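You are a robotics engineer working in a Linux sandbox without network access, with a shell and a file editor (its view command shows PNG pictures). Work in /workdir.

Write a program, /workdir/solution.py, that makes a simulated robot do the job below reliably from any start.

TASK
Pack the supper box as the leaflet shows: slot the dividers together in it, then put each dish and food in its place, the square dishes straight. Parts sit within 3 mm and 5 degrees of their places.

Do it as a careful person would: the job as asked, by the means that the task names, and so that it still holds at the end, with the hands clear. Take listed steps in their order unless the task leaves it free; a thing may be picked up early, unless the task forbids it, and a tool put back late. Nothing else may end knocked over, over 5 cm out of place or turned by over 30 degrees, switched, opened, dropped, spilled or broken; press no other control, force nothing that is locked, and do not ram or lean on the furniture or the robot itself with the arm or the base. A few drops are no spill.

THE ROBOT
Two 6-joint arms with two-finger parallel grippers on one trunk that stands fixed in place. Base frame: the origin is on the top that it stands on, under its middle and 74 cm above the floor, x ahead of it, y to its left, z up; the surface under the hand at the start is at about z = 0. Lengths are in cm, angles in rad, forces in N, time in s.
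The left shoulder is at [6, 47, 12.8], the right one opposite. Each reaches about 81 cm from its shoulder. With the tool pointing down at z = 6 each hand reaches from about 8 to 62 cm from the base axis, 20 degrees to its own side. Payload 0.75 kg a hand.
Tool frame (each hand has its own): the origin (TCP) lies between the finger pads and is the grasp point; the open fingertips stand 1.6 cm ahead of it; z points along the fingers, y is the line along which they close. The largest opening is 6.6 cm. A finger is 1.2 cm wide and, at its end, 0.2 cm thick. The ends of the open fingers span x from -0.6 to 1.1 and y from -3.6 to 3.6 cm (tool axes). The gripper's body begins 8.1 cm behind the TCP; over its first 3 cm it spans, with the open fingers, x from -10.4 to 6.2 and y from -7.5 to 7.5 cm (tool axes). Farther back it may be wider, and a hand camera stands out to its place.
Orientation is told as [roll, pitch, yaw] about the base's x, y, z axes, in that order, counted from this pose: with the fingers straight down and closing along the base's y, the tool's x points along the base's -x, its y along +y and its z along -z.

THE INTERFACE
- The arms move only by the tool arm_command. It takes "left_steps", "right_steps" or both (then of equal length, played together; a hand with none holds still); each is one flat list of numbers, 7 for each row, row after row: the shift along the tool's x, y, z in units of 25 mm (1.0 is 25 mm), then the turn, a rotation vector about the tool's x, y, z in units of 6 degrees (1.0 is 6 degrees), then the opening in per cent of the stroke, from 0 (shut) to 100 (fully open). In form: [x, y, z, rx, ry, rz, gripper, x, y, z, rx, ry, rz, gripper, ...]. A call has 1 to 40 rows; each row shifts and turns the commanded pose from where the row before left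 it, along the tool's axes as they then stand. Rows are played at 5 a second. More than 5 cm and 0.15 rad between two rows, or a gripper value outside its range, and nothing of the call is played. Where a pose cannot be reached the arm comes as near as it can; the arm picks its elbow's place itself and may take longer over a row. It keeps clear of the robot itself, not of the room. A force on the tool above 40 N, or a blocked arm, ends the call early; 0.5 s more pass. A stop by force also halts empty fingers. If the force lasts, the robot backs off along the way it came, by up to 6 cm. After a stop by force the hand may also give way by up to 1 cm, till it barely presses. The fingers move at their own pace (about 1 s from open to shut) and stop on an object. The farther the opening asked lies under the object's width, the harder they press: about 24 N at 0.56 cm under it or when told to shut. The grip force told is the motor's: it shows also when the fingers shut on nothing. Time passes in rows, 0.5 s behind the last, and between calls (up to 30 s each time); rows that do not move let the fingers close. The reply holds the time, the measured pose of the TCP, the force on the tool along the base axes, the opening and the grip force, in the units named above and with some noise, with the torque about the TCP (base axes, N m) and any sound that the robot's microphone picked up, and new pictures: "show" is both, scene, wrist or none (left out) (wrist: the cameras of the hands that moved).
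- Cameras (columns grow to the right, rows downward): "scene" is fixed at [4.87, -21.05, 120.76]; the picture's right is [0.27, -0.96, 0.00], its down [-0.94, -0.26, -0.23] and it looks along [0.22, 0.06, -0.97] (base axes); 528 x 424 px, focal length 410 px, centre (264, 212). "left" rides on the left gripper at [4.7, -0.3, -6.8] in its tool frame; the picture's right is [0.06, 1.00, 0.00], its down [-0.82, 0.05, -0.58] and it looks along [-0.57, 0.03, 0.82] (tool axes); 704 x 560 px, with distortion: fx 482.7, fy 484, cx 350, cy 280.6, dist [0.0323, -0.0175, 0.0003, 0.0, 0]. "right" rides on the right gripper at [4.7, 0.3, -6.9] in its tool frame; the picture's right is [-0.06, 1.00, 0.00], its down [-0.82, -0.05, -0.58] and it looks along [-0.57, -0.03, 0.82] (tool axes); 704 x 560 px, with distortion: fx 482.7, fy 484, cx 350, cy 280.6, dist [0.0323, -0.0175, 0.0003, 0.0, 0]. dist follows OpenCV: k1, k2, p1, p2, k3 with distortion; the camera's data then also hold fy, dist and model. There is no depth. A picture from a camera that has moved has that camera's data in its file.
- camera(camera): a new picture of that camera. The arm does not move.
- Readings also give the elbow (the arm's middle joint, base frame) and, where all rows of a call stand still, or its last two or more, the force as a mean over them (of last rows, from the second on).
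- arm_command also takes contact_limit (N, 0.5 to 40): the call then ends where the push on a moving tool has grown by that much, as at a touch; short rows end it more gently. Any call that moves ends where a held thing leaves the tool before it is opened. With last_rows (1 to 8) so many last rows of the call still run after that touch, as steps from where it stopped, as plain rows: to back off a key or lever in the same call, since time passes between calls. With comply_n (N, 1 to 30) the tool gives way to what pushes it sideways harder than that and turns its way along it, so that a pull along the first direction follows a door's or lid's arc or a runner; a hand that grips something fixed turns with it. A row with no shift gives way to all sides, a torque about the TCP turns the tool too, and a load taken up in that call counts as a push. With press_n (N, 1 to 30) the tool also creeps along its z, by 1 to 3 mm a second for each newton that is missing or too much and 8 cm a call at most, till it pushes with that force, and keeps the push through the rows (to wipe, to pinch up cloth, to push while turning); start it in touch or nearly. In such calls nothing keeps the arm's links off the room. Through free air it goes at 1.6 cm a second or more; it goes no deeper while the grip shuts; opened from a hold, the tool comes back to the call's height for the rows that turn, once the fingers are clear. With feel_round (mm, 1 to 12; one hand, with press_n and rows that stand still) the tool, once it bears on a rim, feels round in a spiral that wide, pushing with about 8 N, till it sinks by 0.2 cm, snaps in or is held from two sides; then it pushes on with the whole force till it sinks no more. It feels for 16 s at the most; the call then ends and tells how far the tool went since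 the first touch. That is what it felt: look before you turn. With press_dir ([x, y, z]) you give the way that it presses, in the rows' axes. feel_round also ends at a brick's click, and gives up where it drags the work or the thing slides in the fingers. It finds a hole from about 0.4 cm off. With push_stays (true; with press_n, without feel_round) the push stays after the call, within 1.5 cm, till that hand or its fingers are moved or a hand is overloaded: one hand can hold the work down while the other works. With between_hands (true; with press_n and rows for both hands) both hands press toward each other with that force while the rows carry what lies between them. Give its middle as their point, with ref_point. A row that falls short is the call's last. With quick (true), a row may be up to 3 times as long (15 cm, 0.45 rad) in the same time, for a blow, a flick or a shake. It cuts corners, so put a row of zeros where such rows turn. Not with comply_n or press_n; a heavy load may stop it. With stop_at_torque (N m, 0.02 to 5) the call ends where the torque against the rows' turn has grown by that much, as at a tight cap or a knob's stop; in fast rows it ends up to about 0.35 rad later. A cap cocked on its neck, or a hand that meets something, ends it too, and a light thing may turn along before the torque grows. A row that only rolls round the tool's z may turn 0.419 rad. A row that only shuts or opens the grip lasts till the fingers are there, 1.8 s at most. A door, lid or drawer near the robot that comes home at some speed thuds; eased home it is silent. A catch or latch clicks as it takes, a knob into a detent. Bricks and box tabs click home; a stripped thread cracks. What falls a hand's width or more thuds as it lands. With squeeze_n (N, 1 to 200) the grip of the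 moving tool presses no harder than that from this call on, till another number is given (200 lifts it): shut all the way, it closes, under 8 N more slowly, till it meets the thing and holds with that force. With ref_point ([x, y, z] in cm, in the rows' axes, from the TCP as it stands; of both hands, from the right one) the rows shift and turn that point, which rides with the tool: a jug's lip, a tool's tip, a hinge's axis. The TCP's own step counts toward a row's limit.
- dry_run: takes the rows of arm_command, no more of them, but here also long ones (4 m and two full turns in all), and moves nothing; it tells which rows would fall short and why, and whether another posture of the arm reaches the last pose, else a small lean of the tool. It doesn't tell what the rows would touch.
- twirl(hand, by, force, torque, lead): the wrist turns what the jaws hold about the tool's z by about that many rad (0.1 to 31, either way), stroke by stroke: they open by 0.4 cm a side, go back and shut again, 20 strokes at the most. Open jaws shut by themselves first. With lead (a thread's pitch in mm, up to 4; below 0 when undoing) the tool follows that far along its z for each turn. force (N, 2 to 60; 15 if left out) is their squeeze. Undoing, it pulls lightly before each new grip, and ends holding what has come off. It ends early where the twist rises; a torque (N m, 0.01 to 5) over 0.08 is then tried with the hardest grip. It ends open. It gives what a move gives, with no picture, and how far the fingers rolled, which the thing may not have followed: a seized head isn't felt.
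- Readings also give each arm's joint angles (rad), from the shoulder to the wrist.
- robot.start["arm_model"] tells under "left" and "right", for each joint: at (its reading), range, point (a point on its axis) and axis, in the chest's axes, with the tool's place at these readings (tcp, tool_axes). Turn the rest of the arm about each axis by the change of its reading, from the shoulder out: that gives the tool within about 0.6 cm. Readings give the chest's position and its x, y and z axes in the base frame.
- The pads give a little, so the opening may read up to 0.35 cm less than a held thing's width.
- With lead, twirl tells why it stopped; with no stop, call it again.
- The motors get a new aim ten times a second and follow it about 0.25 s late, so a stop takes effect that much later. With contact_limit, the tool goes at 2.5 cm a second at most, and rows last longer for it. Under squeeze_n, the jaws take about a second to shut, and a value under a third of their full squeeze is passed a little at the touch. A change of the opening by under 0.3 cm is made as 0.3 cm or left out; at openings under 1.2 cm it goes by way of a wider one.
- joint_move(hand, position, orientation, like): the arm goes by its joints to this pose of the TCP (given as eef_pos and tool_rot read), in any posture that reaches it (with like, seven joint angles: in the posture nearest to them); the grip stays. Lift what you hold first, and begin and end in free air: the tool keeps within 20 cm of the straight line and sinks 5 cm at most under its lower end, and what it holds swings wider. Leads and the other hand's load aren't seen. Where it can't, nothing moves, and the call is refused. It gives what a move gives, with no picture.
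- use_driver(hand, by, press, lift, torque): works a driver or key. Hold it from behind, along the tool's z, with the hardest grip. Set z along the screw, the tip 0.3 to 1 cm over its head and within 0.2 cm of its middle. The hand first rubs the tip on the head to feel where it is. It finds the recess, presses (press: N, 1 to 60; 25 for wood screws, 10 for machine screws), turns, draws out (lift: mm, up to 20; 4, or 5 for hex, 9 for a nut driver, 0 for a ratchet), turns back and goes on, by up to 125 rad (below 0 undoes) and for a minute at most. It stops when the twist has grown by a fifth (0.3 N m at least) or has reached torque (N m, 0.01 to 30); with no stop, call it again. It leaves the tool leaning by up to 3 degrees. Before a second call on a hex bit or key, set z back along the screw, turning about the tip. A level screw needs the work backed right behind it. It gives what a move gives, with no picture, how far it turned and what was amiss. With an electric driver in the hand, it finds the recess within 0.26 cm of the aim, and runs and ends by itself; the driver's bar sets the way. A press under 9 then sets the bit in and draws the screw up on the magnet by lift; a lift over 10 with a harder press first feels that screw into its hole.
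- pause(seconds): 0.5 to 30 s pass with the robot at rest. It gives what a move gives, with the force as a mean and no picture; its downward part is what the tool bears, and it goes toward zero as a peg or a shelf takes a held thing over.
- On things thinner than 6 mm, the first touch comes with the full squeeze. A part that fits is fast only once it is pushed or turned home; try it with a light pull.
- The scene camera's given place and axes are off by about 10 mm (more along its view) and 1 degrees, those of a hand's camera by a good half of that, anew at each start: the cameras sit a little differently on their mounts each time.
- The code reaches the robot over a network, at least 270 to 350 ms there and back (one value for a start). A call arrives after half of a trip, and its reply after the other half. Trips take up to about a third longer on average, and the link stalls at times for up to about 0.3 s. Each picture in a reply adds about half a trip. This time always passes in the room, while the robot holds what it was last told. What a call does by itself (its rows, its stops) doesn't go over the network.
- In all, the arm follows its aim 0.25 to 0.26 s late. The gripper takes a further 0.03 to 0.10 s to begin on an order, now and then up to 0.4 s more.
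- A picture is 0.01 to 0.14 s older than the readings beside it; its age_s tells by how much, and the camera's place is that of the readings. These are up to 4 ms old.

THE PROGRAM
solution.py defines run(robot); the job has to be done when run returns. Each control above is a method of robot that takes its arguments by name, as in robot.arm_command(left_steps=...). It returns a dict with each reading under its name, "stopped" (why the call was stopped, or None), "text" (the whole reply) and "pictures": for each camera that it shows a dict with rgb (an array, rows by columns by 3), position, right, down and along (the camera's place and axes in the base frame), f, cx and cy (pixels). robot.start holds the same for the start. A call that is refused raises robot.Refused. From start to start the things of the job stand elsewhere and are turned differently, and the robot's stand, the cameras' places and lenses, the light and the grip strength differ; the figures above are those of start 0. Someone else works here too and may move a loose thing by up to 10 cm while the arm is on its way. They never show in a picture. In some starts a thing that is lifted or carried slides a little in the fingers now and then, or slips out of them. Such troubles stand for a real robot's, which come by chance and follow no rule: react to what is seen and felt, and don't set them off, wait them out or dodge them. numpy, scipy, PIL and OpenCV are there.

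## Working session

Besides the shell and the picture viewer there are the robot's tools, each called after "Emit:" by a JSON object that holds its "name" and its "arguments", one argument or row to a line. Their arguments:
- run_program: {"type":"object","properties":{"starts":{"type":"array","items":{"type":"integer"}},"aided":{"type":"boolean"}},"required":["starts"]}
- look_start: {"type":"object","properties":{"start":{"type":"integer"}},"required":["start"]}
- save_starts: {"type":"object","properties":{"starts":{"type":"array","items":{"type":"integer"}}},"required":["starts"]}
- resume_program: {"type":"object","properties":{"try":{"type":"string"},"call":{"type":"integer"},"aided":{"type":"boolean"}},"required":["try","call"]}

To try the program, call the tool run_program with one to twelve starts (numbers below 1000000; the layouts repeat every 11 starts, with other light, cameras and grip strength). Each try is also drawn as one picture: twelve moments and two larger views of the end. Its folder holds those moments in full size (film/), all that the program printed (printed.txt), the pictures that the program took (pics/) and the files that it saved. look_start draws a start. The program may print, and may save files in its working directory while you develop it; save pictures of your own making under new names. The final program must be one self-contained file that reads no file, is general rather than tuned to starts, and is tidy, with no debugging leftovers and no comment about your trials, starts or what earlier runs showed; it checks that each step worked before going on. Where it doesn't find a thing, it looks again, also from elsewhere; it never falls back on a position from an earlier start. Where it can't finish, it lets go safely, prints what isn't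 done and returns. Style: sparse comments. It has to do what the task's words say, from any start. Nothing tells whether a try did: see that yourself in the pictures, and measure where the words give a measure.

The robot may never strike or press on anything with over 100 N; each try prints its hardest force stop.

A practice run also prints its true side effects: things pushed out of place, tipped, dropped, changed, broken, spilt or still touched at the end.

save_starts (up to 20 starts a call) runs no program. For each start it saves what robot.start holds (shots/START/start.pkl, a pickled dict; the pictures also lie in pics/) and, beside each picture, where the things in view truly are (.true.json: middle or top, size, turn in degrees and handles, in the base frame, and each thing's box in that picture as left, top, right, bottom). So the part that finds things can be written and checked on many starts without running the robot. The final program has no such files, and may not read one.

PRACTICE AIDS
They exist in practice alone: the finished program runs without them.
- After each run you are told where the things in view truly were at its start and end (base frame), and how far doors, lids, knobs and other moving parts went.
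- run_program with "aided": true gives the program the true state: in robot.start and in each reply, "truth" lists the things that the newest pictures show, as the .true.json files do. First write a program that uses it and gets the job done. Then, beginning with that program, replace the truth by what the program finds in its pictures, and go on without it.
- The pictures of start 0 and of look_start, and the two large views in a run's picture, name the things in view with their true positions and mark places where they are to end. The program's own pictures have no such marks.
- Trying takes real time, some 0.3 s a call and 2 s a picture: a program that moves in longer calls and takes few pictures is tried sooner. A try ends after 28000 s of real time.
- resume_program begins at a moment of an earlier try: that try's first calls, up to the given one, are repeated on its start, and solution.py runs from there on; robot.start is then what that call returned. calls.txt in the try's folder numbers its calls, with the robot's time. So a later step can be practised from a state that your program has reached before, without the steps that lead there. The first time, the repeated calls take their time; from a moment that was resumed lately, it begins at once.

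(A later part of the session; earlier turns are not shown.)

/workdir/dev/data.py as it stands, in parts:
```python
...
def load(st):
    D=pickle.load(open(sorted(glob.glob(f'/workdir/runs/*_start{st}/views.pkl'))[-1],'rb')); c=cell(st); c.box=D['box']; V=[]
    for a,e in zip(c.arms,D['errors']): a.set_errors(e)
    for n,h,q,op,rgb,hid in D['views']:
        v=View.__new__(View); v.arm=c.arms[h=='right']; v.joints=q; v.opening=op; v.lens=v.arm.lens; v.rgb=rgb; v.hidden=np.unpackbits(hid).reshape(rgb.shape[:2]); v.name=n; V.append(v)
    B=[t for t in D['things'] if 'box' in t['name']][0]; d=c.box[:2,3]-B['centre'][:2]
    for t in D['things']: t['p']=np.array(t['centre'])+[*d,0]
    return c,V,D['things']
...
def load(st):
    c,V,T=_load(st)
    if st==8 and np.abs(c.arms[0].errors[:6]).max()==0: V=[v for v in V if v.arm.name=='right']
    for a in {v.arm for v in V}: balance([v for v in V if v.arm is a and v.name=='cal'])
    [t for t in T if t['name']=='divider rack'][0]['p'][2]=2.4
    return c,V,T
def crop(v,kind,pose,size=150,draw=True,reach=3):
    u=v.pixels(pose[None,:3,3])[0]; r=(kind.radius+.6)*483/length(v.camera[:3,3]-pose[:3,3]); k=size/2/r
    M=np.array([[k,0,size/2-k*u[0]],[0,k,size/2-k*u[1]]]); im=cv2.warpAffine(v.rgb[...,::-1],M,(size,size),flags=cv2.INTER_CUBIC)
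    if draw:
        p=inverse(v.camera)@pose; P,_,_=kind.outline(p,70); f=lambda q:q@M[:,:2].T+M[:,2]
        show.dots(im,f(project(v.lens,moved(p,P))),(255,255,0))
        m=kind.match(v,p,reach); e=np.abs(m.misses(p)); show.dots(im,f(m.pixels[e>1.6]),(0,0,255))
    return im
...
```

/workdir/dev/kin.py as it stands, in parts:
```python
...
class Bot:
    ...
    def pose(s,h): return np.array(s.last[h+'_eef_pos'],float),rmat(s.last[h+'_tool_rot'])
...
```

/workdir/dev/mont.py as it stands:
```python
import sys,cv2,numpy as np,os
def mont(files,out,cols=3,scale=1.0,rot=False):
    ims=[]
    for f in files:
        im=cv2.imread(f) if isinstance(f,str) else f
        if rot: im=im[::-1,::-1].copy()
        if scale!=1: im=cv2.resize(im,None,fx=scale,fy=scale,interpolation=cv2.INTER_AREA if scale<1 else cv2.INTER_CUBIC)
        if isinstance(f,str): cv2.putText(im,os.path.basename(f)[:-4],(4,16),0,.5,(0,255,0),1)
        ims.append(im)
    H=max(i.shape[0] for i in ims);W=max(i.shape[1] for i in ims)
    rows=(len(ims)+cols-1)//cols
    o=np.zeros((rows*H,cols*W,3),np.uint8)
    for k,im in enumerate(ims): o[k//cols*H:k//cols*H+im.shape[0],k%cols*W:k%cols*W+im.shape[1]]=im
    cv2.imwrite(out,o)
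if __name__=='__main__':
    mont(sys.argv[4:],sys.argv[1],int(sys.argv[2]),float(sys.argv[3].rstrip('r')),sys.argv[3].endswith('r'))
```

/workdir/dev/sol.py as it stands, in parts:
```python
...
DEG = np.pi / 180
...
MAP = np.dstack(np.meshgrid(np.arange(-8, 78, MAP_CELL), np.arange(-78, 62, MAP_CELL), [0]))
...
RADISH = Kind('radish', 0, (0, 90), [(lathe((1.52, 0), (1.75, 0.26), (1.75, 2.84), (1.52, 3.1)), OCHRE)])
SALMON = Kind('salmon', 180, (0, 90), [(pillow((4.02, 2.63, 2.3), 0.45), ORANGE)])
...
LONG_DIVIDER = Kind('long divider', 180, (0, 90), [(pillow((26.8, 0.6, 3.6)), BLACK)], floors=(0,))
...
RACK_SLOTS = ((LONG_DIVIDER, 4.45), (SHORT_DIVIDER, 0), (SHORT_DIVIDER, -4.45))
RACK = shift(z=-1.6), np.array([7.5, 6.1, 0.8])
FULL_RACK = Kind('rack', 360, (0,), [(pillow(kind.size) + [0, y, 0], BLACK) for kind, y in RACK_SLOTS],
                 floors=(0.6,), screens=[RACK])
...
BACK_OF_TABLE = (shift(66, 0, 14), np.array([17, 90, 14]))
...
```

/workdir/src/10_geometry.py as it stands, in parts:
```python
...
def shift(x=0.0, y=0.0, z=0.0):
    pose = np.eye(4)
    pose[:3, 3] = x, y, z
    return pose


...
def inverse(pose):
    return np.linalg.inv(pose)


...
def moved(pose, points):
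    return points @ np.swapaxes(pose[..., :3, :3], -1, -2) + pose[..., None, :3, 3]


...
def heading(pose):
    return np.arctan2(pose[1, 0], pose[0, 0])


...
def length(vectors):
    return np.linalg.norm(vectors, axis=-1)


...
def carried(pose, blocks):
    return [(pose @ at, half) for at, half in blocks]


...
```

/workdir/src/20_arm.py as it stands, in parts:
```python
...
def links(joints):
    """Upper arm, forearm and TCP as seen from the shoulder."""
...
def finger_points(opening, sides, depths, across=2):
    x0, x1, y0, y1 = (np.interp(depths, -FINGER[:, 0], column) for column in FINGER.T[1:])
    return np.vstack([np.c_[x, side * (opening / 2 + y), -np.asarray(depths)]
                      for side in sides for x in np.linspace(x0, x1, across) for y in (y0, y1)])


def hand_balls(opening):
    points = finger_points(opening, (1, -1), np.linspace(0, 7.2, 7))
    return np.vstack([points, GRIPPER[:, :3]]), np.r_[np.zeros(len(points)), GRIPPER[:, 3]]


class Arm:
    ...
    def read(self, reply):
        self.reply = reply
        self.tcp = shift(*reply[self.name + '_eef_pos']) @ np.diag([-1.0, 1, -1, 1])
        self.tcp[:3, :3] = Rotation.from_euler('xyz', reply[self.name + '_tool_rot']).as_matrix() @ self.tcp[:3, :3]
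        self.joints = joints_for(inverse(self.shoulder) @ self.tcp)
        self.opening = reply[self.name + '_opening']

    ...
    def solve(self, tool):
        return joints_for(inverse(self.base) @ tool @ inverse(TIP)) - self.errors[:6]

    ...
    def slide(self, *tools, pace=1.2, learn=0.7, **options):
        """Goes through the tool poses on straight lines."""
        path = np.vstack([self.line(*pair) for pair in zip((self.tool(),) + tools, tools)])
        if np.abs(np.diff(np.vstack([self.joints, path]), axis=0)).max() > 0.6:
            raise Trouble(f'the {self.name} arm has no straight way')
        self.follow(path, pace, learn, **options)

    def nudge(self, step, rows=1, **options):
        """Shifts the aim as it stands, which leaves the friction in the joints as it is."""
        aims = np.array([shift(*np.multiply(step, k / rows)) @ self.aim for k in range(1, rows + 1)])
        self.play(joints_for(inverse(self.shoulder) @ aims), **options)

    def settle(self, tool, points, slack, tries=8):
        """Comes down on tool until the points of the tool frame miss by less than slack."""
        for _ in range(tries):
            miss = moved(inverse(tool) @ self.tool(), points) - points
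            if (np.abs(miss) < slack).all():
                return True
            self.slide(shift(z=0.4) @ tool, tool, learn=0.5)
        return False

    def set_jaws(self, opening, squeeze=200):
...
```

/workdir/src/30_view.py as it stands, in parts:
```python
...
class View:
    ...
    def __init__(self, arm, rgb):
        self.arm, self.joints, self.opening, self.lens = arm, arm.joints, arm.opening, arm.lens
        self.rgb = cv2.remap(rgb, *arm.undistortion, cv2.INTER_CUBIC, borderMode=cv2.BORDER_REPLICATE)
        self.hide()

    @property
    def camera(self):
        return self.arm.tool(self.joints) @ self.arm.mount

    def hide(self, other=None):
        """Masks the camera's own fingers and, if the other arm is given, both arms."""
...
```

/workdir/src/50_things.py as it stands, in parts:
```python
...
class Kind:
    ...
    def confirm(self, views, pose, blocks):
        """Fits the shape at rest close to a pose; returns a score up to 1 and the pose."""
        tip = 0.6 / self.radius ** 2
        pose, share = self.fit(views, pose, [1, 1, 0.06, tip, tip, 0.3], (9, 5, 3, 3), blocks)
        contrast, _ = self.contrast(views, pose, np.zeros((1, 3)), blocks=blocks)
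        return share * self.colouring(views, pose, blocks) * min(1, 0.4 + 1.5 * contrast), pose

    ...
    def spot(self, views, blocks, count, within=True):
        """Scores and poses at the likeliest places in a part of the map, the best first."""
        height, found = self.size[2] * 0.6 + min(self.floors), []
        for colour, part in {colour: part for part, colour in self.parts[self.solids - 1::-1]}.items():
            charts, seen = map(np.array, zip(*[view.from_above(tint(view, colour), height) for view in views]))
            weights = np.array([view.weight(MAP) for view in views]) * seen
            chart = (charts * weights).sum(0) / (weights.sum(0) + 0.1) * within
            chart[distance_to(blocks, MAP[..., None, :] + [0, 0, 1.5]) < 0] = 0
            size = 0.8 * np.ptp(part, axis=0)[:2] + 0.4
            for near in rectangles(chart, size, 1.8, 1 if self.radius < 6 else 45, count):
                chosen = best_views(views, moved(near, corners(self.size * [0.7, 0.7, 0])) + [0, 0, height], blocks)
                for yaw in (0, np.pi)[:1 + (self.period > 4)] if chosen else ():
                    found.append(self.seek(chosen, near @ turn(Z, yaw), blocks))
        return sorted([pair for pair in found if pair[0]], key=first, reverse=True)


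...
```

```bash
cd /workdir && cat src/60* && cat solution.py && cat dev/rec.py dev/data.py dev/tspot2.py
```

```text
# ---------------------------------------------------------------- moving and looking

TRAVEL_HEIGHT = 7.0
POLE = [block(0, 0, 60, 2.5, 60), block(0, 0, 2, 5, 2.5)]
STANDS = [part for y in (47, -47) for part in (block(6, y, 8, 5.5, 8), block(6, y, 1, 9.7, 1.5))]
BACK_OF_TABLE = [block(66, 0, 14, 17, 90, 14)]
PANTRY_CORNERS = [block(74, 52, 5, 10, 20, 5), block(74, -62, 10, 10, 21, 10.5)]
TABLE = grid(np.arange(2, 72, 4), np.arange(-70, 54, 4), [1.5])


class Cell:
    """The two arms and what stands in their way."""

    def __init__(self, robot):
        self.arms = [Arm(robot, 'left'), Arm(robot, 'right')]
        self.random = np.random.default_rng(0)
        self.furniture = BACK_OF_TABLE
        self.box = None

    def other(self, arm):
        return self.arms[arm is self.arms[0]]

    def nearer(self, point):
        return sorted(self.arms, key=lambda arm: length(arm.shoulder[:3, 3] - point))

    def room(self, arm, joints, floor=TRAVEL_HEIGHT, mate=None):
        """How far the arm is, at these joints, from the floor level, the furniture and the other arm."""
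        centres, radii = arm.balls(joints)
        room = np.minimum(distance_to(self.furniture + POLE, centres, radii) - 1.5,
                          distance_to(STANDS, centres[..., :-6, :], radii[:-6]) - 1)
        others, sizes = self.other(arm).balls(mate)
        squares = ((centres ** 2).sum(-1)[..., None] + (others ** 2).sum(-1)[..., None, :]
                   - 2 * centres @ np.swapaxes(others, -1, -2))
        room = np.minimum(room, (np.sqrt(np.abs(squares)) - radii[:, None] - sizes).min((-1, -2)) - 2)
        return np.minimum(room, (centres[..., 2] - radii).min(-1) - floor)

    def route(self, arm, goal):
        """Joint positions that lead to goal through free air, or None."""
        def folded(joints, share):
            return joints + share * (PARKED - joints) * [0, 1, 1, 1, 1, 0]

        start = arm.joints
        needed = max(min(0, self.room(arm, np.array([start, goal])).min() - 0.2), -1.3)
        middle = (start + goal) / 2
        ways = [[]] + [[folded(middle, share)] for share in (0.15, 0.3, 0.6)]
        ways += [[folded(start, share), folded(goal, share)] for share in (0.2, 0.5, 1)]
        ways += [[middle + self.random.normal(0, 0.45, 6) * [1, 0.6, 0.6, 1, 1, 2]] for _ in range(60)]
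        for way in ways:
            stops = [start, *way, goal]
            joints = np.vstack([np.linspace(a, b, int(np.abs(b - a).max() / 0.06) + 4)[1:]
                                for a, b in zip(stops, stops[1:])])
            if within_limits(joints[2:]).all() and self.room(arm, joints).min() > needed:
                return stops[1:]
        return None

    def travel(self, arm, goal):
        way = self.route(arm, goal)
        if way is None and self.park(self.other(arm)):
            way = self.route(arm, goal)
        if way is None:
            raise Trouble(f'the {arm.name} arm has no free way')
        arm.follow(way, 2.5 if arm.held else 4.0)

    def park(self, arm):
        """Folds an empty arm away; tells whether it moved."""
        way = None if arm.held or np.abs(arm.joints - PARKED).max() < 0.1 else self.route(arm, PARKED)
        if way:
            arm.follow(way, 4.0)
        return bool(way)

    def viewpoints(self, arm, points, distance, elevation, blocks=(), count=1500, targets=None):
        """Random joint positions that aim the camera at the targets, with the points that each sees."""
        targets = points.mean(0)[None] if targets is None else targets
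        azimuth, roll = self.random.uniform(-np.pi, np.pi, (2, count))
        cameras = turn(Z, azimuth) @ turn(Y, np.pi / 2 + self.random.uniform(*elevation, count) * DEG) @ turn(Z, roll)
        cameras[:, :3, 3] = (self.random.choice(targets, count)
                             - self.random.uniform(*distance, (count, 1)) * cameras[:, :3, 2])
        cameras = cameras @ turn(X, -self.random.uniform(0.02, 0.25, count))
        joints = arm.solve(cameras @ inverse(arm.mount))
        joints, cameras = joints[within_limits(joints)], cameras[within_limits(joints)]
        seen = ~marked(finger_mask(arm, FULL_OPENING, 20), project(arm.lens, moved(inverse(cameras), points)))
        eyes = cameras[:, None, :3, 3]
        seen &= ~blocked([*blocks, *POLE], eyes, points[None])
        centres, radii = self.other(arm).balls()
        for centre, radius in zip(centres[radii > 0], radii[radii > 0]):
            part = np.clip(((centre - eyes) * (points - eyes)).sum(2) / ((points - eyes) ** 2).sum(2), 0, 1)
            seen &= length(eyes + part[..., None] * (points - eyes) - centre) > radius + 0.5
        return joints, cameras, seen

    def snap(self, arm):
        view = arm.picture()
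        view.hide(self.other(arm))
        return view

    def visit(self, arm, joints, costs):
        """Takes a picture from the cheapest of the joint positions that can be reached."""
        order = np.argsort(costs)[:150]
        order = order[np.isfinite(costs[order])]
        for k in order[self.room(arm, joints[order]) > 0.5][:4] if len(order) else ():
            if self.route(arm, joints[k]):
                arm.jaws = FULL_OPENING
                self.travel(arm, joints[k])
                return self.snap(arm)
        return None

    def look(self, arm, points, distance, elevation, blocks=(), unlike=None):
        """Takes a picture of the points, from another side than the view unlike; None if it cannot."""
        joints, cameras, seen = self.viewpoints(arm, points, distance, elevation, [*blocks, *self.furniture])
        rays = cameras[:, :3, 3] - points.mean(0)
        costs = 10 * (1 - seen.mean(1)) + 0.25 * length(joints - arm.joints) + 0.06 * length(rays)
        if unlike:
            costs += 4 * np.maximum(unit(rays) @ unit(unlike.camera[:3, 3] - points.mean(0)), 0.3)
        return self.visit(arm, joints, np.where(seen.mean(1) > 0.4, costs, np.inf))

    def survey(self, count, views=()):
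        """Adds pictures from high up, count for each arm, of the parts of the table seen least."""
        views = list(views)
        for arm in self.arms:
            self.park(self.other(arm))
            side = TABLE[TABLE[:, 1] * np.sign(arm.shoulder[1, 3]) > -12]
            for _ in range(count):
                joints, cameras, seen = self.viewpoints(arm, side, (38, 56), (50, 90), count=3000, targets=side)
                lack = np.maximum(1 - sum(view.weight(side) * view.sees(side) for view in views), 0.05)
                gain = np.minimum(view_weight(cameras[:, None, :3, 3] - side) * seen, lack).sum(1)
                views += filter(None, [self.visit(arm, joints, 2 * length(joints - arm.joints) - gain)])
        return views

    def calibration_poses(self, arm, count):
        """Views of the box that differ as much as can be, in a short order."""
        joints, _, seen = self.viewpoints(arm, moved(self.box, BOX_RIM), (24, 48), (38, 90), self.furniture, 5000)
        joints = joints[np.argsort(-seen.mean(1))[:max((seen.mean(1) > 0.7).sum(), 60)][:400]]
        joints = joints[self.room(arm, joints) > 3]
        if len(joints) < count:
            raise Trouble(f'the {arm.name} arm cannot look at the box')
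        scaled = joints * [3, 1.5, 1.5, 1, 1, 0.6]
        chosen = [0]
        while len(chosen) < count:
            chosen.append(length(scaled[:, None] - scaled[chosen]).min(1).argmax())
        poses, rest = [arm.joints], list(joints[chosen])
        while rest:
            poses.append(rest.pop(length(np.array(rest) - poses[-1]).argmin()))
        return poses[1:]

    def calibrate(self):
        """Calibrates both arms on the box and returns the pictures taken."""
        views, sightings = self.survey(3), []
        fingers = {arm: measure_fingers([view for view in views if view.arm is arm]) for arm in self.arms}
        self.box = spot_box(views)
        if self.box is None:
            raise Trouble('the box was not found')
        for arm in self.arms[::-1]:
            self.park(self.other(arm))
            for joints in self.calibration_poses(arm, 10):
                self.travel(arm, joints)
                views.append(self.snap(arm))
                sighting = sight_box(views[-1], self.box)
                if sighting:
                    sightings.append(sighting)
                    self.box = adjust([arm], self.box, [s for s in sightings if s[0].arm is arm], fingers)
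            own = [view for view in views if view.arm is arm]
            fingers[arm] = measure_fingers(own)
            balance(own)
        self.box = adjust(self.arms, self.box, sightings, fingers)
        note('calibrated', self.box, len(sightings), max(np.median(np.abs(m.misses(inverse(v.camera) @ self.box))) for v, m in sightings))
        return views
import sys; sys.path.insert(0,'/workdir/dev')
from sol import *
from rec import Rec
import pickle
def run(robot):
    robot=Rec(robot); c=Cell(robot); things={}
    def note():
        for t in robot.last.get('truth') or []: things[t['name'],tuple(np.round(t['centre']))]=t
    snap=c.snap
    def s2(arm): v=snap(arm); note(); return v
    c.snap=s2; note()
    views=c.calibrate(); out=[('cal',v) for v in views]
    print('box',np.round(c.box[:2,3],2),round(heading(c.box)/DEG,1),len(c.sightings),robot.n,np.round([np.median(np.abs(m.misses(inverse(v.camera)@c.box))) for v,m in c.sightings],1).max())
    L=robot.truth['leaflet']; c.furniture=[(flat(*L['centre'][:2],L['yaw']*DEG,13),np.array([21,9.7,13.5])),(shift(72,-50,12),np.array([6,12,12])),(shift(70,40,5),np.array([6,10,5]))]
    try:
      for (name,_),t in sorted(things.items(),key=lambda k:k[1]['centre'][1]):
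        if any(w in name for w in('jar','bottle','leaflet','board','box','divider')) and 'rack' not in name: continue
        big='rack' in name; P=np.array(t['centre'])+corners([12,20,3] if big else [5,5,3])
        arm=c.arms[int(t['centre'][1]<0)]; c.park(c.other(arm))
        v=c.look([arm],P,(30,36) if big else(20,24),(70,90))
        if v is None: v=c.look(c.arms,P,(22,34),(45,90))
        if v is None: print('no view',name); continue
        out.append((name,v)); d=v.camera[:3,2]
        v=c.look([arm],P,(26,34) if big else(20,26),(40,60),liking=lambda C:-2*C[:,:3,2]@d)
        if v: out.append((name,v))
    finally:
      pickle.dump(dict(errors=[a.errors for a in c.arms],box=c.box,things=list(things.values()),views=[(n,v.arm.name,v.joints,v.opening,v.rgb,np.packbits(v.hidden)) for n,v in out]),open('views.pkl','wb'))
"""dev wrapper: records calls and replies"""
import pickle, numpy as np, cv2, time, os
def pack(r):
    r=dict(r); r['pictures']={k:{**p,'rgb':cv2.imencode('.png',p['rgb'])[1]} for k,p in (r.get('pictures') or {}).items()}; return r
def unpack(r):
    r=dict(r); r['pictures']={k:{**p,'rgb':cv2.imdecode(p['rgb'],1)} for k,p in r['pictures'].items()}; return r
class Rec:
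    def __init__(s,robot,name='rec.pkl'):
        s.robot=robot; s.start=robot.start; s.Refused=robot.Refused; s.f=open(name,'wb'); s.n=0; s.truth={}; s.note(robot.start)
        pickle.dump(('start',{},pack(robot.start)),s.f)
    def note(s,r):
        s.last=r
        for t in r.get('truth') or []: s.truth[t['name']]=t
    def __getattr__(s,name):
        if name.startswith('__'): raise AttributeError(name)
        def call(**k):
            r=getattr(s.robot,name)(**k); s.n+=1; s.note(r); pickle.dump((name,k,pack(r)),s.f); s.f.flush(); return r
        return call
def load(path):
    out=[]
    with open(path,'rb') as f:
        while True:
            try: out.append(pickle.load(f))
            except (EOFError,pickle.UnpicklingError): return out
class End(BaseException): pass
class Replay:
    class Refused(Exception): pass
    def __init__(s,path,strict=True):
        s.L=load(path); s.start=unpack(s.L[0][2]); s.n=0; s.strict=strict; s.truth={}; s.note(s.start)
    note=Rec.note
    def __getattr__(s,name):
        if name.startswith('__'): raise AttributeError(name)
        def call(**k):
            s.n+=1
            if s.n>=len(s.L): raise End('end of record')
            nm,kk,r=s.L[s.n]
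            if nm!=name or set(kk)!=set(k): raise End(f'diverged at {s.n}: {name} {list(k)} vs {nm} {list(kk)}')
            if s.strict:
                for a in k:
                    if a.endswith('_steps') and (len(k[a])!=len(kk[a]) or np.abs(np.array(k[a])-kk[a]).max()>.15): raise End(f'rows differ at {s.n}')
            r=unpack(r); s.note(r); return r
        return call
import sys; sys.path.insert(0,'/workdir/dev')
import sol; from sol import *
import pickle,glob,show,time
from mont import mont
np.set_printoptions(precision=2,suppress=True,linewidth=200)
def cell(st):
    class R: start=pickle.load(open(f'/workdir/shots/{st}/start.pkl','rb'))
    return Cell(R)
def load(st):
    D=pickle.load(open(sorted(glob.glob(f'/workdir/runs/*_start{st}/views.pkl'))[-1],'rb')); c=cell(st); c.box=D['box']; V=[]
    for a,e in zip(c.arms,D['errors']): a.set_errors(e)
    for n,h,q,op,rgb,hid in D['views']:
        v=View.__new__(View); v.arm=c.arms[h=='right']; v.joints=q; v.opening=op; v.lens=v.arm.lens; v.rgb=rgb; v.hidden=np.unpackbits(hid).reshape(rgb.shape[:2]); v.name=n; V.append(v)
    B=[t for t in D['things'] if 'box' in t['name']][0]; d=c.box[:2,3]-B['centre'][:2]
    for t in D['things']: t['p']=np.array(t['centre'])+[*d,0]
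    return c,V,D['things']
KINDS={"little blue bowl":BOWL,"square white dish":WHITE_DISH,"square green dish":GREEN_DISH,"simmered radish round":RADISH,"grilled salmon piece":SALMON,"rolled omelette slice":OMELETTE,"moulded rice cake":RICE,"lidded soy pot":POT,"pink bean sweet":SWEET}
_load=load
def load(st):
    c,V,T=_load(st)
    if st==8 and np.abs(c.arms[0].errors[:6]).max()==0: V=[v for v in V if v.arm.name=='right']
    for a in {v.arm for v in V}: balance([v for v in V if v.arm is a and v.name=='cal'])
    [t for t in T if t['name']=='divider rack'][0]['p'][2]=2.4
    return c,V,T
def crop(v,kind,pose,size=150,draw=True,reach=3):
    u=v.pixels(pose[None,:3,3])[0]; r=(kind.radius+.6)*483/length(v.camera[:3,3]-pose[:3,3]); k=size/2/r
    M=np.array([[k,0,size/2-k*u[0]],[0,k,size/2-k*u[1]]]); im=cv2.warpAffine(v.rgb[...,::-1],M,(size,size),flags=cv2.INTER_CUBIC)
    if draw:
        p=inverse(v.camera)@pose; P,_,_=kind.outline(p,70); f=lambda q:q@M[:,:2].T+M[:,2]
        show.dots(im,f(project(v.lens,moved(p,P))),(255,255,0))
        m=kind.match(v,p,reach); e=np.abs(m.misses(p)); show.dots(im,f(m.pixels[e>1.6]),(0,0,255))
    return im
KINDS.update({'divider rack':FULL_RACK})
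exec(open('/workdir/dev/data.py').read())
import collections
out=collections.defaultdict(list); ims=[]; far=sys.argv[1][0]=='f'
for st in map(int,sys.argv[2:]):
    c,V,T=load(st); L=[t for t in T if t['name']=='leaflet'][0]; p=flat(*L['p'][:2],L['yaw']*DEG,13)
    blocks=leaflet_blocks([v for v in V if v.name=='cal'])+[(c.box@shift(z=2.2),np.array([14.4,9.9,2.2]))]+POLE+[(a.shoulder@shift(z=-10),np.array([9,9,3])) for a in c.arms]
    for n,K in KINDS.items():
        ts=[t for t in T if t['name']==n]; vs=[v for v in V if v.name==('cal' if far else n)]
        if not vs: continue
        F=K.spot(vs,blocks,4 if far else 2,far or length(MAP-ts[0]['p'])<14); s=''; bad=False; true=[];false=[0]
        for k,(sc,p) in enumerate(F):
            t=min(ts,key=lambda t:length(t['p']-p[:3,3])); d=length(t['p']-p[:3,3])
            if d<(2 if far else .7): s+=' [%.2f d%.2f tilt%d/%d]'%(sc,d,lean(p)/DEG,t['tilt']); bad|=abs(lean(p)/DEG-t['tilt'])>(30 if far else 7) and k<len(ts); true.append(sc)
            else: s+=' %.2f'%sc; bad|=k<len(ts); false.append(sc)
        out[K.name].append('%.2f/%.2f'%(max(true,default=0),max(false)))
        if bad or max(true,default=0)<(.3 if far else .55):
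            print(st,'BAD' if bad else '',K.name,s)
            if F:
                p=F[0][1]; ims+=[show.text(crop(v,K,p,200),'%d %.2f'%(st,F[0][0])) for v in (best_views(vs,p[None,:3,3],blocks)*2+vs)[:2]]
                ims+=[crop(v,K,shift(*ts[0]['p']),200,False) for v in (best_views(vs,ts[0]['p'][None],blocks)*2+vs)[:2]]
for n in out: print(n,*out[n])
if ims: mont(ims,'/workdir/w/%s.png'%sys.argv[1],8)
```

```bash
cd /workdir && export OMP_NUM_THREADS=1 && cat > dev/build.sh <<'E'
#!/bin/sh
cd /workdir; cat src/*.py > dev/sol.py
cat >> dev/sol.py <<'F'


def note(*a):
    pass
F
E
sh dev/build.sh && (time python3 dev/tspot2.py a 0 1 2 3 > w/a.txt 2>&1 & time python3 dev/tspot2.py f 5 7 > w/f.txt 2>&1; wait); cat w/a.txt w/f.txt; cat dev/show.py dev/mont.py
```

```text
blue bowl 0.87/0.00 0.88/0.17 0.93/0.00 0.94/0.00
white dish 0.76/0.34 0.69/0.00 0.81/0.49 0.94/0.02
green dish 0.70/0.17 0.84/0.00 0.89/0.23 0.88/0.00
radish 0.96/0.00 0.89/0.03 0.90/0.00 0.93/0.06
salmon 0.94/0.00 0.98/0.08 1.00/0.00 0.98/0.51
omelette 0.87/0.00 0.96/0.00 0.98/0.00 0.97/0.10
rice cake 0.90/0.40 0.93/0.10 0.92/0.12 0.88/0.42
soy pot 0.69/0.08 0.73/0.09 0.82/0.10 0.86/0.14
bean sweet 0.99/0.00 0.98/0.00 0.99/0.00 0.96/0.54
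rack 0.84/0.65 0.84/0.65 0.93/0.40 0.87/0.68
blue bowl 0.75/0.10 0.50/0.11
white dish 0.72/0.22 0.72/0.37
green dish 0.83/0.14 0.66/0.02
radish 0.87/0.05 0.96/0.26
salmon 0.93/0.00 0.98/0.00
omelette 0.97/0.04 0.83/0.07
rice cake 0.98/0.26 0.82/0.25
soy pot 0.83/0.25 0.68/0.26
bean sweet 0.98/0.63 0.94/0.56
rack 0.96/0.58 0.99/0.61
import cv2,numpy as np,sol
from mont import mont
def base(view,gamma=.8,mask=True):
    im=(255*(np.asarray(view.rgb)[...,::-1]/255.)**gamma).astype(np.uint8).copy()
    if mask: cv2.drawContours(im,cv2.findContours(view.hidden,cv2.RETR_LIST,1)[0],-1,(255,0,255),1)
    return im
def dots(im,uv,c,r=1):
    for u in uv:
        if np.abs(u).max()<5000: cv2.circle(im,tuple(np.round(u*4).astype(int)),r*4,c,-1,cv2.LINE_AA,2)
    return im
def matches(im,m,pose):
    e=np.abs(m.misses(pose)); dots(im,sol.project(m.lens,sol.moved(pose,m.points)),(255,255,0)); dots(im,m.pixels[e<1.6],(0,255,0)); return dots(im,m.pixels[e>=1.6],(255,0,0))
def text(im,s,y=16):
    cv2.putText(im,s,(4,y),0,.55,(0,0,0),3); cv2.putText(im,s,(4,y),0,.55,(0,255,255),1); return im
import sys,cv2,numpy as np,os
def mont(files,out,cols=3,scale=1.0,rot=False):
    ims=[]
    for f in files:
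        im=cv2.imread(f) if isinstance(f,str) else f
        if rot: im=im[::-1,::-1].copy()
        if scale!=1: im=cv2.resize(im,None,fx=scale,fy=scale,interpolation=cv2.INTER_AREA if scale<1 else cv2.INTER_CUBIC)
        if isinstance(f,str): cv2.putText(im,os.path.basename(f)[:-4],(4,16),0,.5,(0,255,0),1)
        ims.append(im)
    H=max(i.shape[0] for i in ims);W=max(i.shape[1] for i in ims)
    rows=(len(ims)+cols-1)//cols
    o=np.zeros((rows*H,cols*W,3),np.uint8)
    for k,im in enumerate(ims): o[k//cols*H:k//cols*H+im.shape[0],k%cols*W:k%cols*W+im.shape[1]]=im
    cv2.imwrite(out,o)
if __name__=='__main__':
    mont(sys.argv[4:],sys.argv[1],int(sys.argv[2]),float(sys.argv[3].rstrip('r')),sys.argv[3].endswith('r'))
real	0m24.789s
user	0m24.063s
sys	0m0.417s

real	0m38.619s
user	1m1.928s
sys	0m0.987s
```

View /workdir/start0/pics/000_scene.png

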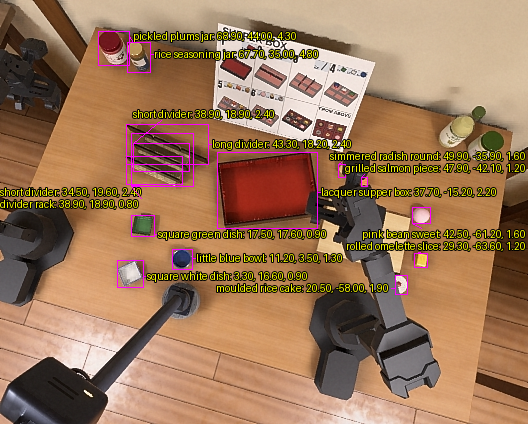

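```bash
cd /workdir && export OMP_NUM_THREADS=1 && cat > w/lay.py <<'E'
exec(open('/workdir/dev/data.py').read())
import json
for st in range(11):
    D=pickle.load(open(sorted(glob.glob(f'/workdir/runs/*_start{st}/views.pkl'))[-1],'rb'))
    if st==0: print(D['things'][0]); print([t for t in D['things'] if 'box' in t['name']][0])
    print(st,' '.join('%s(%.0f,%.0f,%.1f|%d%s)'%({'lacquer supper box':'BOX','long divider':'L','short divider':'S','little blue bowl':'bowl','square white dish':'wh','square green dish':'gr','simmered radish round':'rad','grilled salmon piece':'sal','rolled omelette slice':'om','moulded rice cake':'rice','lidded soy pot':'pot','pink bean sweet':'sw','food board':'board','leaflet':'leaf'}[t['name']],*t['centre'],t['yaw'],' t%d'%t['tilt'] if t['tilt']>3 else '') for t in sorted(D['things'],key=lambda t:t['name']) if not any(w in t['name'] for w in('jar','bottle','rack'))))
E
python3 w/lay.py; ls runs; ls w | wc -l
```

```text
{'name': 'lacquer supper box', 'centre': [37.7, -15.2, 2.2], 'size': [28.2, 19.2, 4.4], 'yaw': -67.0, 'tilt': 0, 'foot_top_z': [0.0, 4.4]}
{'name': 'lacquer supper box', 'centre': [37.7, -15.2, 2.2], 'size': [28.2, 19.2, 4.4], 'yaw': -67.0, 'tilt': 0, 'foot_top_z': [0.0, 4.4]}
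0 board(32,-46,0.6|-90) sal(48,-42,1.2|10) BOX(38,-15,2.2|-67) leaf(66,-13,13.3|-90) pot(35,-45,3.7|158) bowl(11,4,1.3|-157) L(43,18,2.4|-99) rice(20,-58,1.9|84) sw(42,-61,1.6|-164) om(29,-64,1.2|1) S(34,20,2.4|-99) S(39,19,2.4|-99) rad(50,-36,1.6|-104) gr(18,18,0.9|-172) wh(3,17,0.9|41)
1 board(37,-31,0.6|-90) sal(26,-26,1.2|135) BOX(42,1,2.2|91) leaf(67,5,13.3|-91) pot(33,-21,3.7|54) bowl(24,20,1.3|7) L(50,32,2.4|-110) rice(25,-43,1.9|-141) sw(25,-34,1.6|8) om(49,-30,1.2|-7) S(41,35,2.4|-110) S(45,33,2.4|-110) rad(42,-46,1.6|33) gr(19,38,0.9|-124) wh(12,18,0.9|17)
2 board(33,-45,0.6|-91) sal(49,-37,1.2|175) BOX(26,-15,2.2|177) leaf(65,-13,13.3|-93) pot(26,-61,1.9|0 t90) bowl(13,27,1.3|-144) L(48,15,2.4|-109) rice(45,-56,1.9|-159) sw(16,-36,1.6|-152) om(45,-28,1.2|-174) S(39,18,2.4|-109) S(43,16,2.4|-109) rad(21,-49,1.6|-160) gr(12,6,0.9|88) wh(28,7,0.9|108)
3 board(44,-49,0.6|-71) sal(36,-46,2.4|-37) BOX(27,-14,2.2|161) leaf(69,-4,13.3|-95) pot(53,-34,1.9|-73 t90) bowl(51,-6,1.3|-124) L(52,16,2.4|-96) rice(25,-36,1.9|7) sw(48,-51,2.8|169) om(47,-63,1.2|33) S(43,17,2.4|-96) S(48,16,2.4|-96) rad(59,-55,1.7|-72 t90) gr(21,33,0.9|-134) wh(15,11,0.9|180)
4 board(32,-41,0.6|-90) sal(37,-41,2.4|-146) BOX(27,-10,2.2|160) leaf(61,-12,13.3|-86) pot(45,-36,2.5|77) bowl(26,11,1.3|110) L(47,21,2.4|-92) rice(43,-50,2.6|-168 t19) sw(18,-29,1.6|50) om(35,-58,1.2|-173) S(38,21,2.4|-92) S(43,21,2.4|-92) rad(16,-38,1.6|-15) gr(14,31,0.9|169) wh(31,27,0.9|177)
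5 board(32,-46,0.6|-90) sal(46,-21,1.2|-51) BOX(30,-14,2.2|-84) leaf(63,-21,13.3|-95) pot(45,-36,2.5|134) bowl(9,6,1.3|-67) L(38,16,2.4|-107) rice(46,-28,1.9|77) sw(19,-41,1.6|-163) om(18,-33,1.2|30) S(29,18,2.4|-107) S(33,17,2.4|-107) rad(30,-62,1.6|-46) gr(16,20,0.9|14) wh(56,9,0.9|78)
6 board(37,-41,0.6|-90) sal(56,-14,1.2|-62) BOX(35,-6,2.2|-82) leaf(70,-14,13.3|-89) pot(25,-51,2.5|36) bowl(44,36,1.3|21) L(52,21,2.4|-80) rice(22,-28,1.9|13) sw(50,-29,1.6|44) om(43,-31,2.4|16) S(43,20,2.4|-80) S(48,21,2.4|-80) rad(40,-57,1.6|143) gr(20,33,0.9|29) wh(20,15,0.9|-82)
7 board(37,-41,0.6|-90) sal(54,-28,1.2|172) BOX(28,-10,2.2|74) leaf(68,-11,13.3|-89) pot(51,-46,2.5|-42) bowl(50,-13,1.3|-24) L(50,25,2.4|-87) rice(25,-52,1.9|127) sw(49,-36,1.6|12) om(34,-52,2.4|4) S(41,25,2.4|-87) S(46,25,2.4|-87) rad(26,-33,1.6|-70) gr(14,22,0.9|81) wh(68,18,0.9|19)
8 board(32,-26,0.6|-90) sal(49,-6,1.2|-166) BOX(23,7,2.2|-7) leaf(66,7,13.3|-90) pot(39,-29,3.7|100) bowl(30,25,1.3|2) L(51,30,2.4|-89) rice(40,-18,3.1|25) sw(20,-36,1.6|-29) om(20,-16,1.2|-51) S(42,30,2.4|-89) S(47,30,2.4|-89) rad(45,-30,1.6|108) gr(24,40,0.9|-71) wh(16,30,0.9|-146)
9 board(37,-33,0.6|-91) sal(50,-16,1.2|-88) BOX(38,2,2.2|-177) leaf(68,0,13.3|-94) pot(52,-29,2.5|-108) bowl(29,18,1.3|-42) L(53,35,2.4|-86) rice(43,-25,3.1|123) sw(31,-45,2.8|-31) om(34,-20,2.1|43 t25) S(44,34,2.4|-86) S(49,35,2.4|-86) rad(24,-37,1.6|-108) gr(25,47,0.9|-127) wh(23,30,0.9|-29)
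10 board(38,-47,0.6|-90) sal(53,-19,1.2|175) BOX(32,-15,2.2|-32) leaf(68,-18,13.3|-87) pot(38,-46,3.7|-126) bowl(21,7,1.3|92) L(43,17,2.4|-105) rice(30,-50,3.1|-72) sw(24,-41,1.6|-24) om(24,-34,1.2|177) S(35,19,2.4|-105) S(39,18,2.4|-105) rad(54,-39,1.6|3) gr(62,13,0.9|110) wh(14,26,0.9|133)
002_start1
003_start0
004_start6
004_start8
005_start19
005_start30
005_start8
006_start5
006_start8
007_start8
008_start8
009_start0
009_start5
010_start0
011_start0
012_start0
012_start3
013_start1
013_start10
013_start2
013_start4
013_start5
013_start6
013_start7
013_start8
013_start9
20
```

Emit:
{"name": "look_start", "arguments": {
  "start": 1
}}

```text
time_s: 0.0
left_eef_pos: [36.8, 19.7, 21.7]
left_tool_rot: [0.01, 0.01, -0.004]
left_ft_force: [0.0, 0.2, 0.4]
left_wrist_torque: [0.0, 0.01, 0.03]
left_opening: 6.6
left_grip_force: 0.1
left_joint angles: [0.726, 0.188, 0.0, 1.367, -0.002, 1.602, 0.721]
left_elbow: [14.6, 39.4, 41.2]
right_eef_pos: [27.53, -8.6, 27.45]
right_tool_rot: [-0.012, 0.008, 0.007]
right_ft_force: [-0.1, -0.2, -1.0]
right_wrist_torque: [0.02, -0.03, 0.02]
right_opening: 6.6
right_grip_force: 0.0
right_joint angles: [1.059, 0.335, 0.0, 0.958, 0.002, 1.864, 1.052]
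right_elbow: [13.61, -33.51, 39.2]
chest position: [0.0, 0.01, 12.81]
chest axes: [[1.0, 0.0004, 0.0], [-0.0004, 1.0, 0.0], [0.0, 0.0, 1.0]]
pictures: runs/014_start1/pics/000_scene.png, runs/014_start1/pics/000_right.png, runs/014_start1/pics/000_left.png
```

```bash
cd /workdir && export OMP_NUM_THREADS=1 && cat > w/t1.py <<'E'
exec(open('/workdir/dev/data.py').read())
ims=[]
for st in map(int,sys.argv[1:]):
    c,V,T=load(st); cal=[v for v in V if v.name=='cal']
    t0=time.time(); F=BOARD.spot(cal,[(c.box@shift(z=2.2),np.array([14.4,9.9,2.2]))]+BACK_OF_TABLE[:0],2); t=[t for t in T if t['name']=='food board'][0]
    s='%d board %s %.1fs'%(st,['%.2f d%.1f y%.1f'%(sc,length(p[:3,3]-t['p']),(heading(p)/DEG-t['yaw']+90)%180-90) for sc,p in F],time.time()-t0)
    vs=[v for v in V if v.name=='divider rack']
    if vs:
        sc,R=FULL_RACK.spot(vs,[],1,length(MAP-[t for t in T if t['name']=='divider rack'][0]['p'])<14)[0]
        for k,(K,y) in enumerate(RACK_SLOTS):
            bl=carried(R,[RACK])+[b for j,(K2,y2) in enumerate(RACK_SLOTS) if j!=k for b in carried(R@shift(y=y2),K2.blocks)]
            sc,p=K.confirm(vs,R@shift(y=y),bl); t=min([t for t in T if t['name']==K.name],key=lambda t:length(t['p']-p[:3,3]))
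            s+=' | %.2f %s y%.1f'%(sc,np.round(p[:3,:3].T@(t['p']-p[:3,3]),2),(heading(p)/DEG-t['yaw']+90)%180-90)
        if st==1: ims+=[crop(v,LONG_DIVIDER,R@shift(y=4.45),480,False) for v in vs]
    if st==3: ims+=[crop(v,RADISH,shift(*[t for t in T if 'radish' in t['name']][0]['p']),480,False) for v in V if 'radish' in v.name]
    if st==1: ims+=[crop(v,RADISH,shift(*[t for t in T if 'radish' in t['name']][0]['p']),480,False) for v in V if 'radish' in v.name][:1]
    if st==1: ims+=[crop(v,SALMON,shift(*[t for t in T if 'salmon' in t['name']][0]['p']),480,False) for v in V if 'salmon' in v.name][1:]
    print(s)
if ims: mont(ims,'/workdir/w/a.png',3)
E
python3 w/t1.py 0 1 2 3 4 & python3 w/t1.py 5 6 7 9 10 > w/f.txt; wait; cat w/f.txt
```

```text
0 board ['0.26 d5.7 y-89.5', '0.20 d4.3 y-89.6'] 0.9s | 0.84 [ 0.04 -0.06 -0.08] y0.6 | 0.94 [-0.01  0.02 -0.07] y0.6 | 1.00 [-0.05  0.07 -0.06] y0.6
1 board ['0.50 d5.9 y-90.0', '0.46 d5.4 y90.0'] 0.9s | 0.96 [-0.11  0.08  0.04] y0.1 | 0.90 [ 0.01  0.2  -0.05] y-0.2 | 0.98 [-0.08  0.1   0.01] y0.1
2 board ['0.62 d5.8 y-89.4', '0.49 d5.8 y-89.4'] 0.8s | 0.97 [ 0.09  0.29 -0.02] y0.7 | 0.96 [-0.02  0.34  0.  ] y0.8 | 0.90 [0.   0.31 0.05] y0.7
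3 board ['0.92 d0.5 y0.6', '0.35 d5.4 y-89.4'] 0.9s | 0.80 [ 0.17  0.13 -0.08] y0.2 | 0.91 [ 0.1   0.11 -0.08] y0.2 | 0.99 [ 0.05  0.19 -0.08] y0.2
4 board ['0.49 d5.1 y89.4', '0.31 d6.3 y89.7'] 0.9s | 0.97 [-0.18 -0.26 -0.05] y-0.8 | 0.77 [-0.11 -0.28 -0.06] y-0.8 | 0.91 [-0.11 -0.28 -0.03] y-0.9
5 board ['0.56 d5.5 y89.9', '0.46 d5.7 y90.0'] 0.9s | 0.95 [-0.05  0.01 -0.07] y-0.1 | 0.95 [-0.01  0.   -0.05] y-0.1 | 0.99 [ 0.01  0.04 -0.04] y-0.1
6 board ['0.55 d5.6 y-89.7', '0.47 d5.7 y-89.9'] 0.9s | 0.91 [ 0.02 -0.08 -0.03] y0.1 | 0.89 [ 0.09 -0.04 -0.08] y-0.0 | 0.95 [ 0.08  0.   -0.13] y-0.1
7 board ['0.81 d0.2 y0.1', '0.50 d5.3 y-90.0'] 0.8s | 0.97 [0.02 0.11 0.11] y0.2 | 0.81 [0.07 0.12 0.11] y0.2 | 0.88 [0.21 0.01 0.35] y0.1
9 board ['0.19 d5.3 y-89.6', '0.08 d1.8 y9.5'] 0.8s | 0.91 [ 0.11  0.13 -0.  ] y-0.2 | 0.93 [ 0.15  0.14 -0.01] y-0.3 | 0.99 [ 0.08  0.26 -0.03] y-0.4
10 board ['0.93 d0.2 y-0.1', '0.66 d5.5 y-89.9'] 0.9s | 0.97 [-0.1  -0.07 -0.03] y0.1 | 0.97 [-0.13 -0.12 -0.05] y0.1 | 0.98 [-0.1  -0.02 -0.05] y0.1
```

View /workdir/w/a.png

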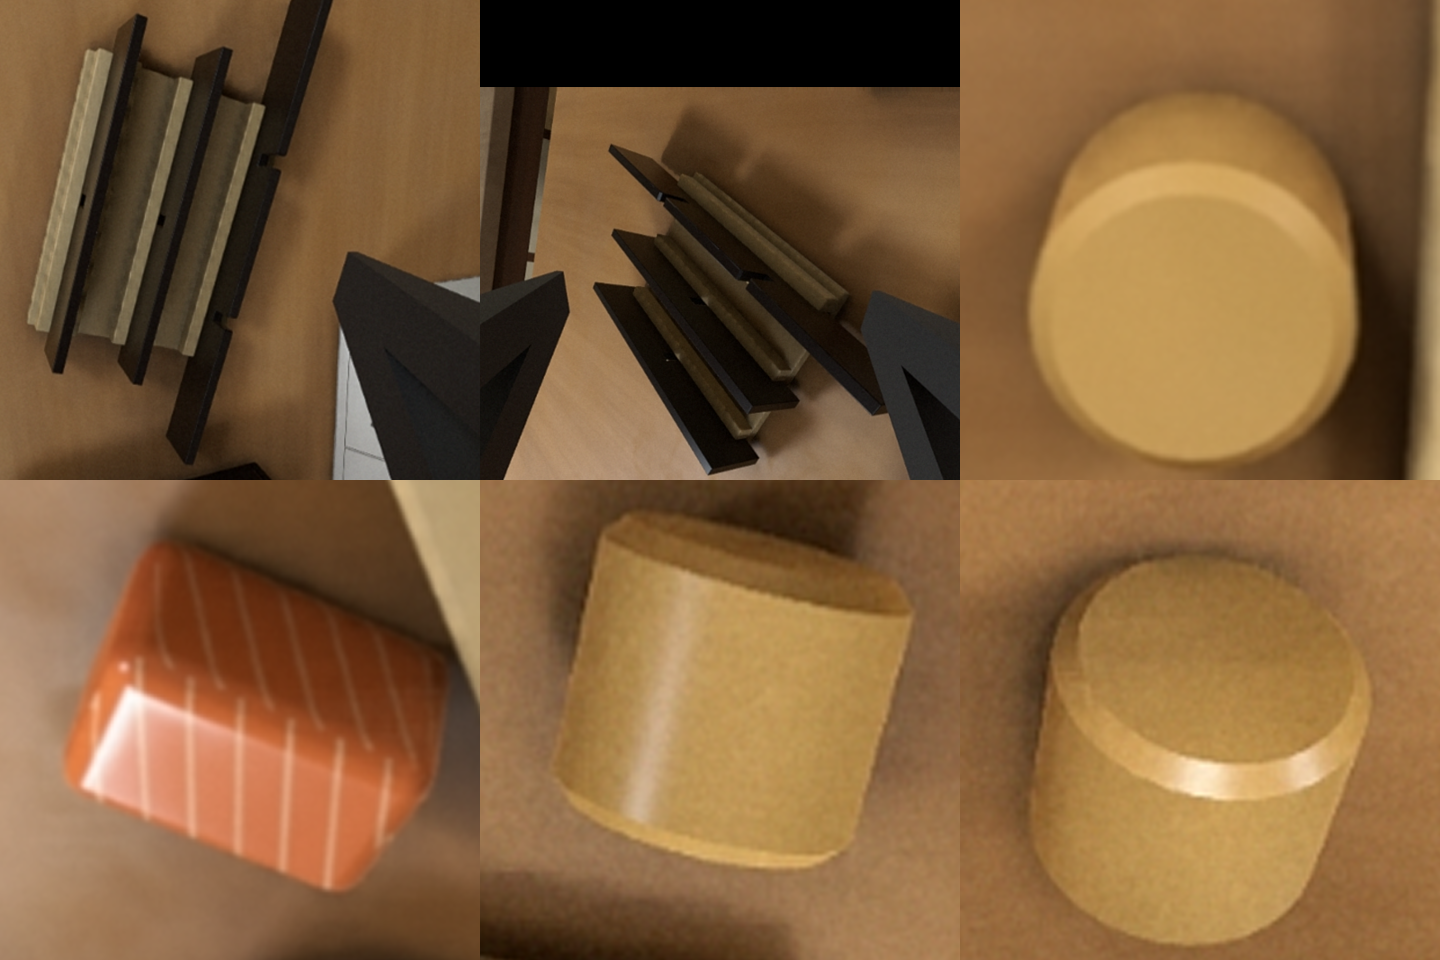

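```bash
cd /workdir && export OMP_NUM_THREADS=1 && python3 - <<'E'
import re
def sub(f,a,b):
    s=open(f).read(); assert s.count(a)==1,(f,a,s.count(a)); open(f,'w').write(s.replace(a,b))
sub('src/50_things.py',"            size = 0.8 * np.ptp(part, axis=0)[:2] + 0.4\n","            extent = np.ptp(part, axis=0)[:2]\n            size = np.maximum(0.8 * extent, extent - 1.2) + 0.4\n")
sub('src/20_arm.py',"""def hand_balls(opening):
    points = finger_points(opening, (1, -1), np.linspace(0, 7.2, 7))
""","""def hand_balls(opening, fine=False):
    depths = np.r_[np.linspace(0, 4, 11), 5.2, 7.2] if fine else np.linspace(0, 7.2, 7)
    points = finger_points(opening, (1, -1), depths, 2 + fine)
""")
sub('src/20_arm.py','''    def settle(self, tool, points, slack, tries=8):
        """Comes down on tool until the points of the tool frame miss by less than slack."""
        for _ in range(tries):
            miss = moved(inverse(tool) @ self.tool(), points) - points
            if (np.abs(miss) < slack).all():
                return True
            self.slide(shift(z=0.4) @ tool, tool, learn=0.5)
        return False
''','''    def settle(self, pose, hold, points, slack, tries=6):
        """Comes down until the points of a thing at hold in the hand are within slack of their places at pose."""
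        tool = pose @ inverse(hold)
        for k in range(tries):
            self.slide(shift(z=0.4) @ tool, tool, learn=0.5 if k else 0.7)
            miss = moved(inverse(pose) @ self.tool() @ hold, points) - points
            note('settle', self.name, k, np.abs(miss).max(0))
            if (np.abs(miss) < np.multiply(slack, 1 + k / 6)).all():
                break
''')
sub('src/20_arm.py','''    def nudge(self, step, rows=1, **options):
        """Shifts the aim as it stands, which leaves the friction in the joints as it is."""
        aims = np.array([shift(*np.multiply(step, k / rows)) @ self.aim for k in range(1, rows + 1)])
''','''    def nudge(self, tool, **options):
        """Shifts the aim by what the hand lacks to tool, which leaves the friction in the joints as it is."""
        step = (self.shoulder @ links(self.solve(tool))[2] - self.tcp)[:3, 3]
        rows = int(length(step) / 0.5) + 1
        aims = np.array([shift(*step * k / rows) @ self.aim for k in range(1, rows + 1)])
''')
sub('src/30_view.py','''        self.hide()

    @property
    def camera(self):
        return self.arm.tool(self.joints) @ self.arm.mount
''','''        self.correction = np.eye(4)
        self.hide()

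    @property
    def camera(self):
        return self.correction @ self.arm.tool(self.joints) @ self.arm.mount
''')
sub('dev/data.py',"v.name=n;","v.name=n; v.correction=np.eye(4);")
E
sh dev/build.sh; python3 w/t1.py 0 1 2 4 | cut -c1-70 & python3 w/t1.py 5 6 7 9 10 | cut -c1-70 > w/f.txt; wait; cat w/f.txt
```

```text
0 board ['0.97 d0.2 y0.4', '0.36 d8.5 y0.3'] 0.8s | 0.84 [ 0.04 -0.06 
1 board ['0.98 d0.5 y0.1', '0.34 d7.5 y-0.0'] 0.7s | 0.96 [-0.1   0.08
2 board ['0.89 d0.3 y0.8', '0.50 d5.0 y0.7'] 0.7s | 0.97 [ 0.09  0.29 
4 board ['0.94 d0.6 y-0.5', '0.50 d4.6 y-0.6'] 0.7s | 0.97 [-0.18 -0.2
5 board ['0.91 d0.2 y-0.0', '0.63 d8.6 y-0.0'] 0.8s | 0.95 [-0.05  0.0
6 board ['0.91 d0.7 y0.4', '0.40 d5.3 y-0.1'] 0.7s | 0.91 [ 0.02 -0.08
7 board ['0.83 d0.3 y0.1', '0.49 d5.5 y-0.1'] 0.7s | 0.97 [0.02 0.11 0
9 board ['0.21 d0.2 y0.4', '0.10 d14.8 y1.1'] 0.7s | 0.91 [ 0.11  0.13
10 board ['0.93 d0.2 y-0.1', '0.43 d11.3 y-0.1'] 0.7s | 0.97 [-0.1  -0
```

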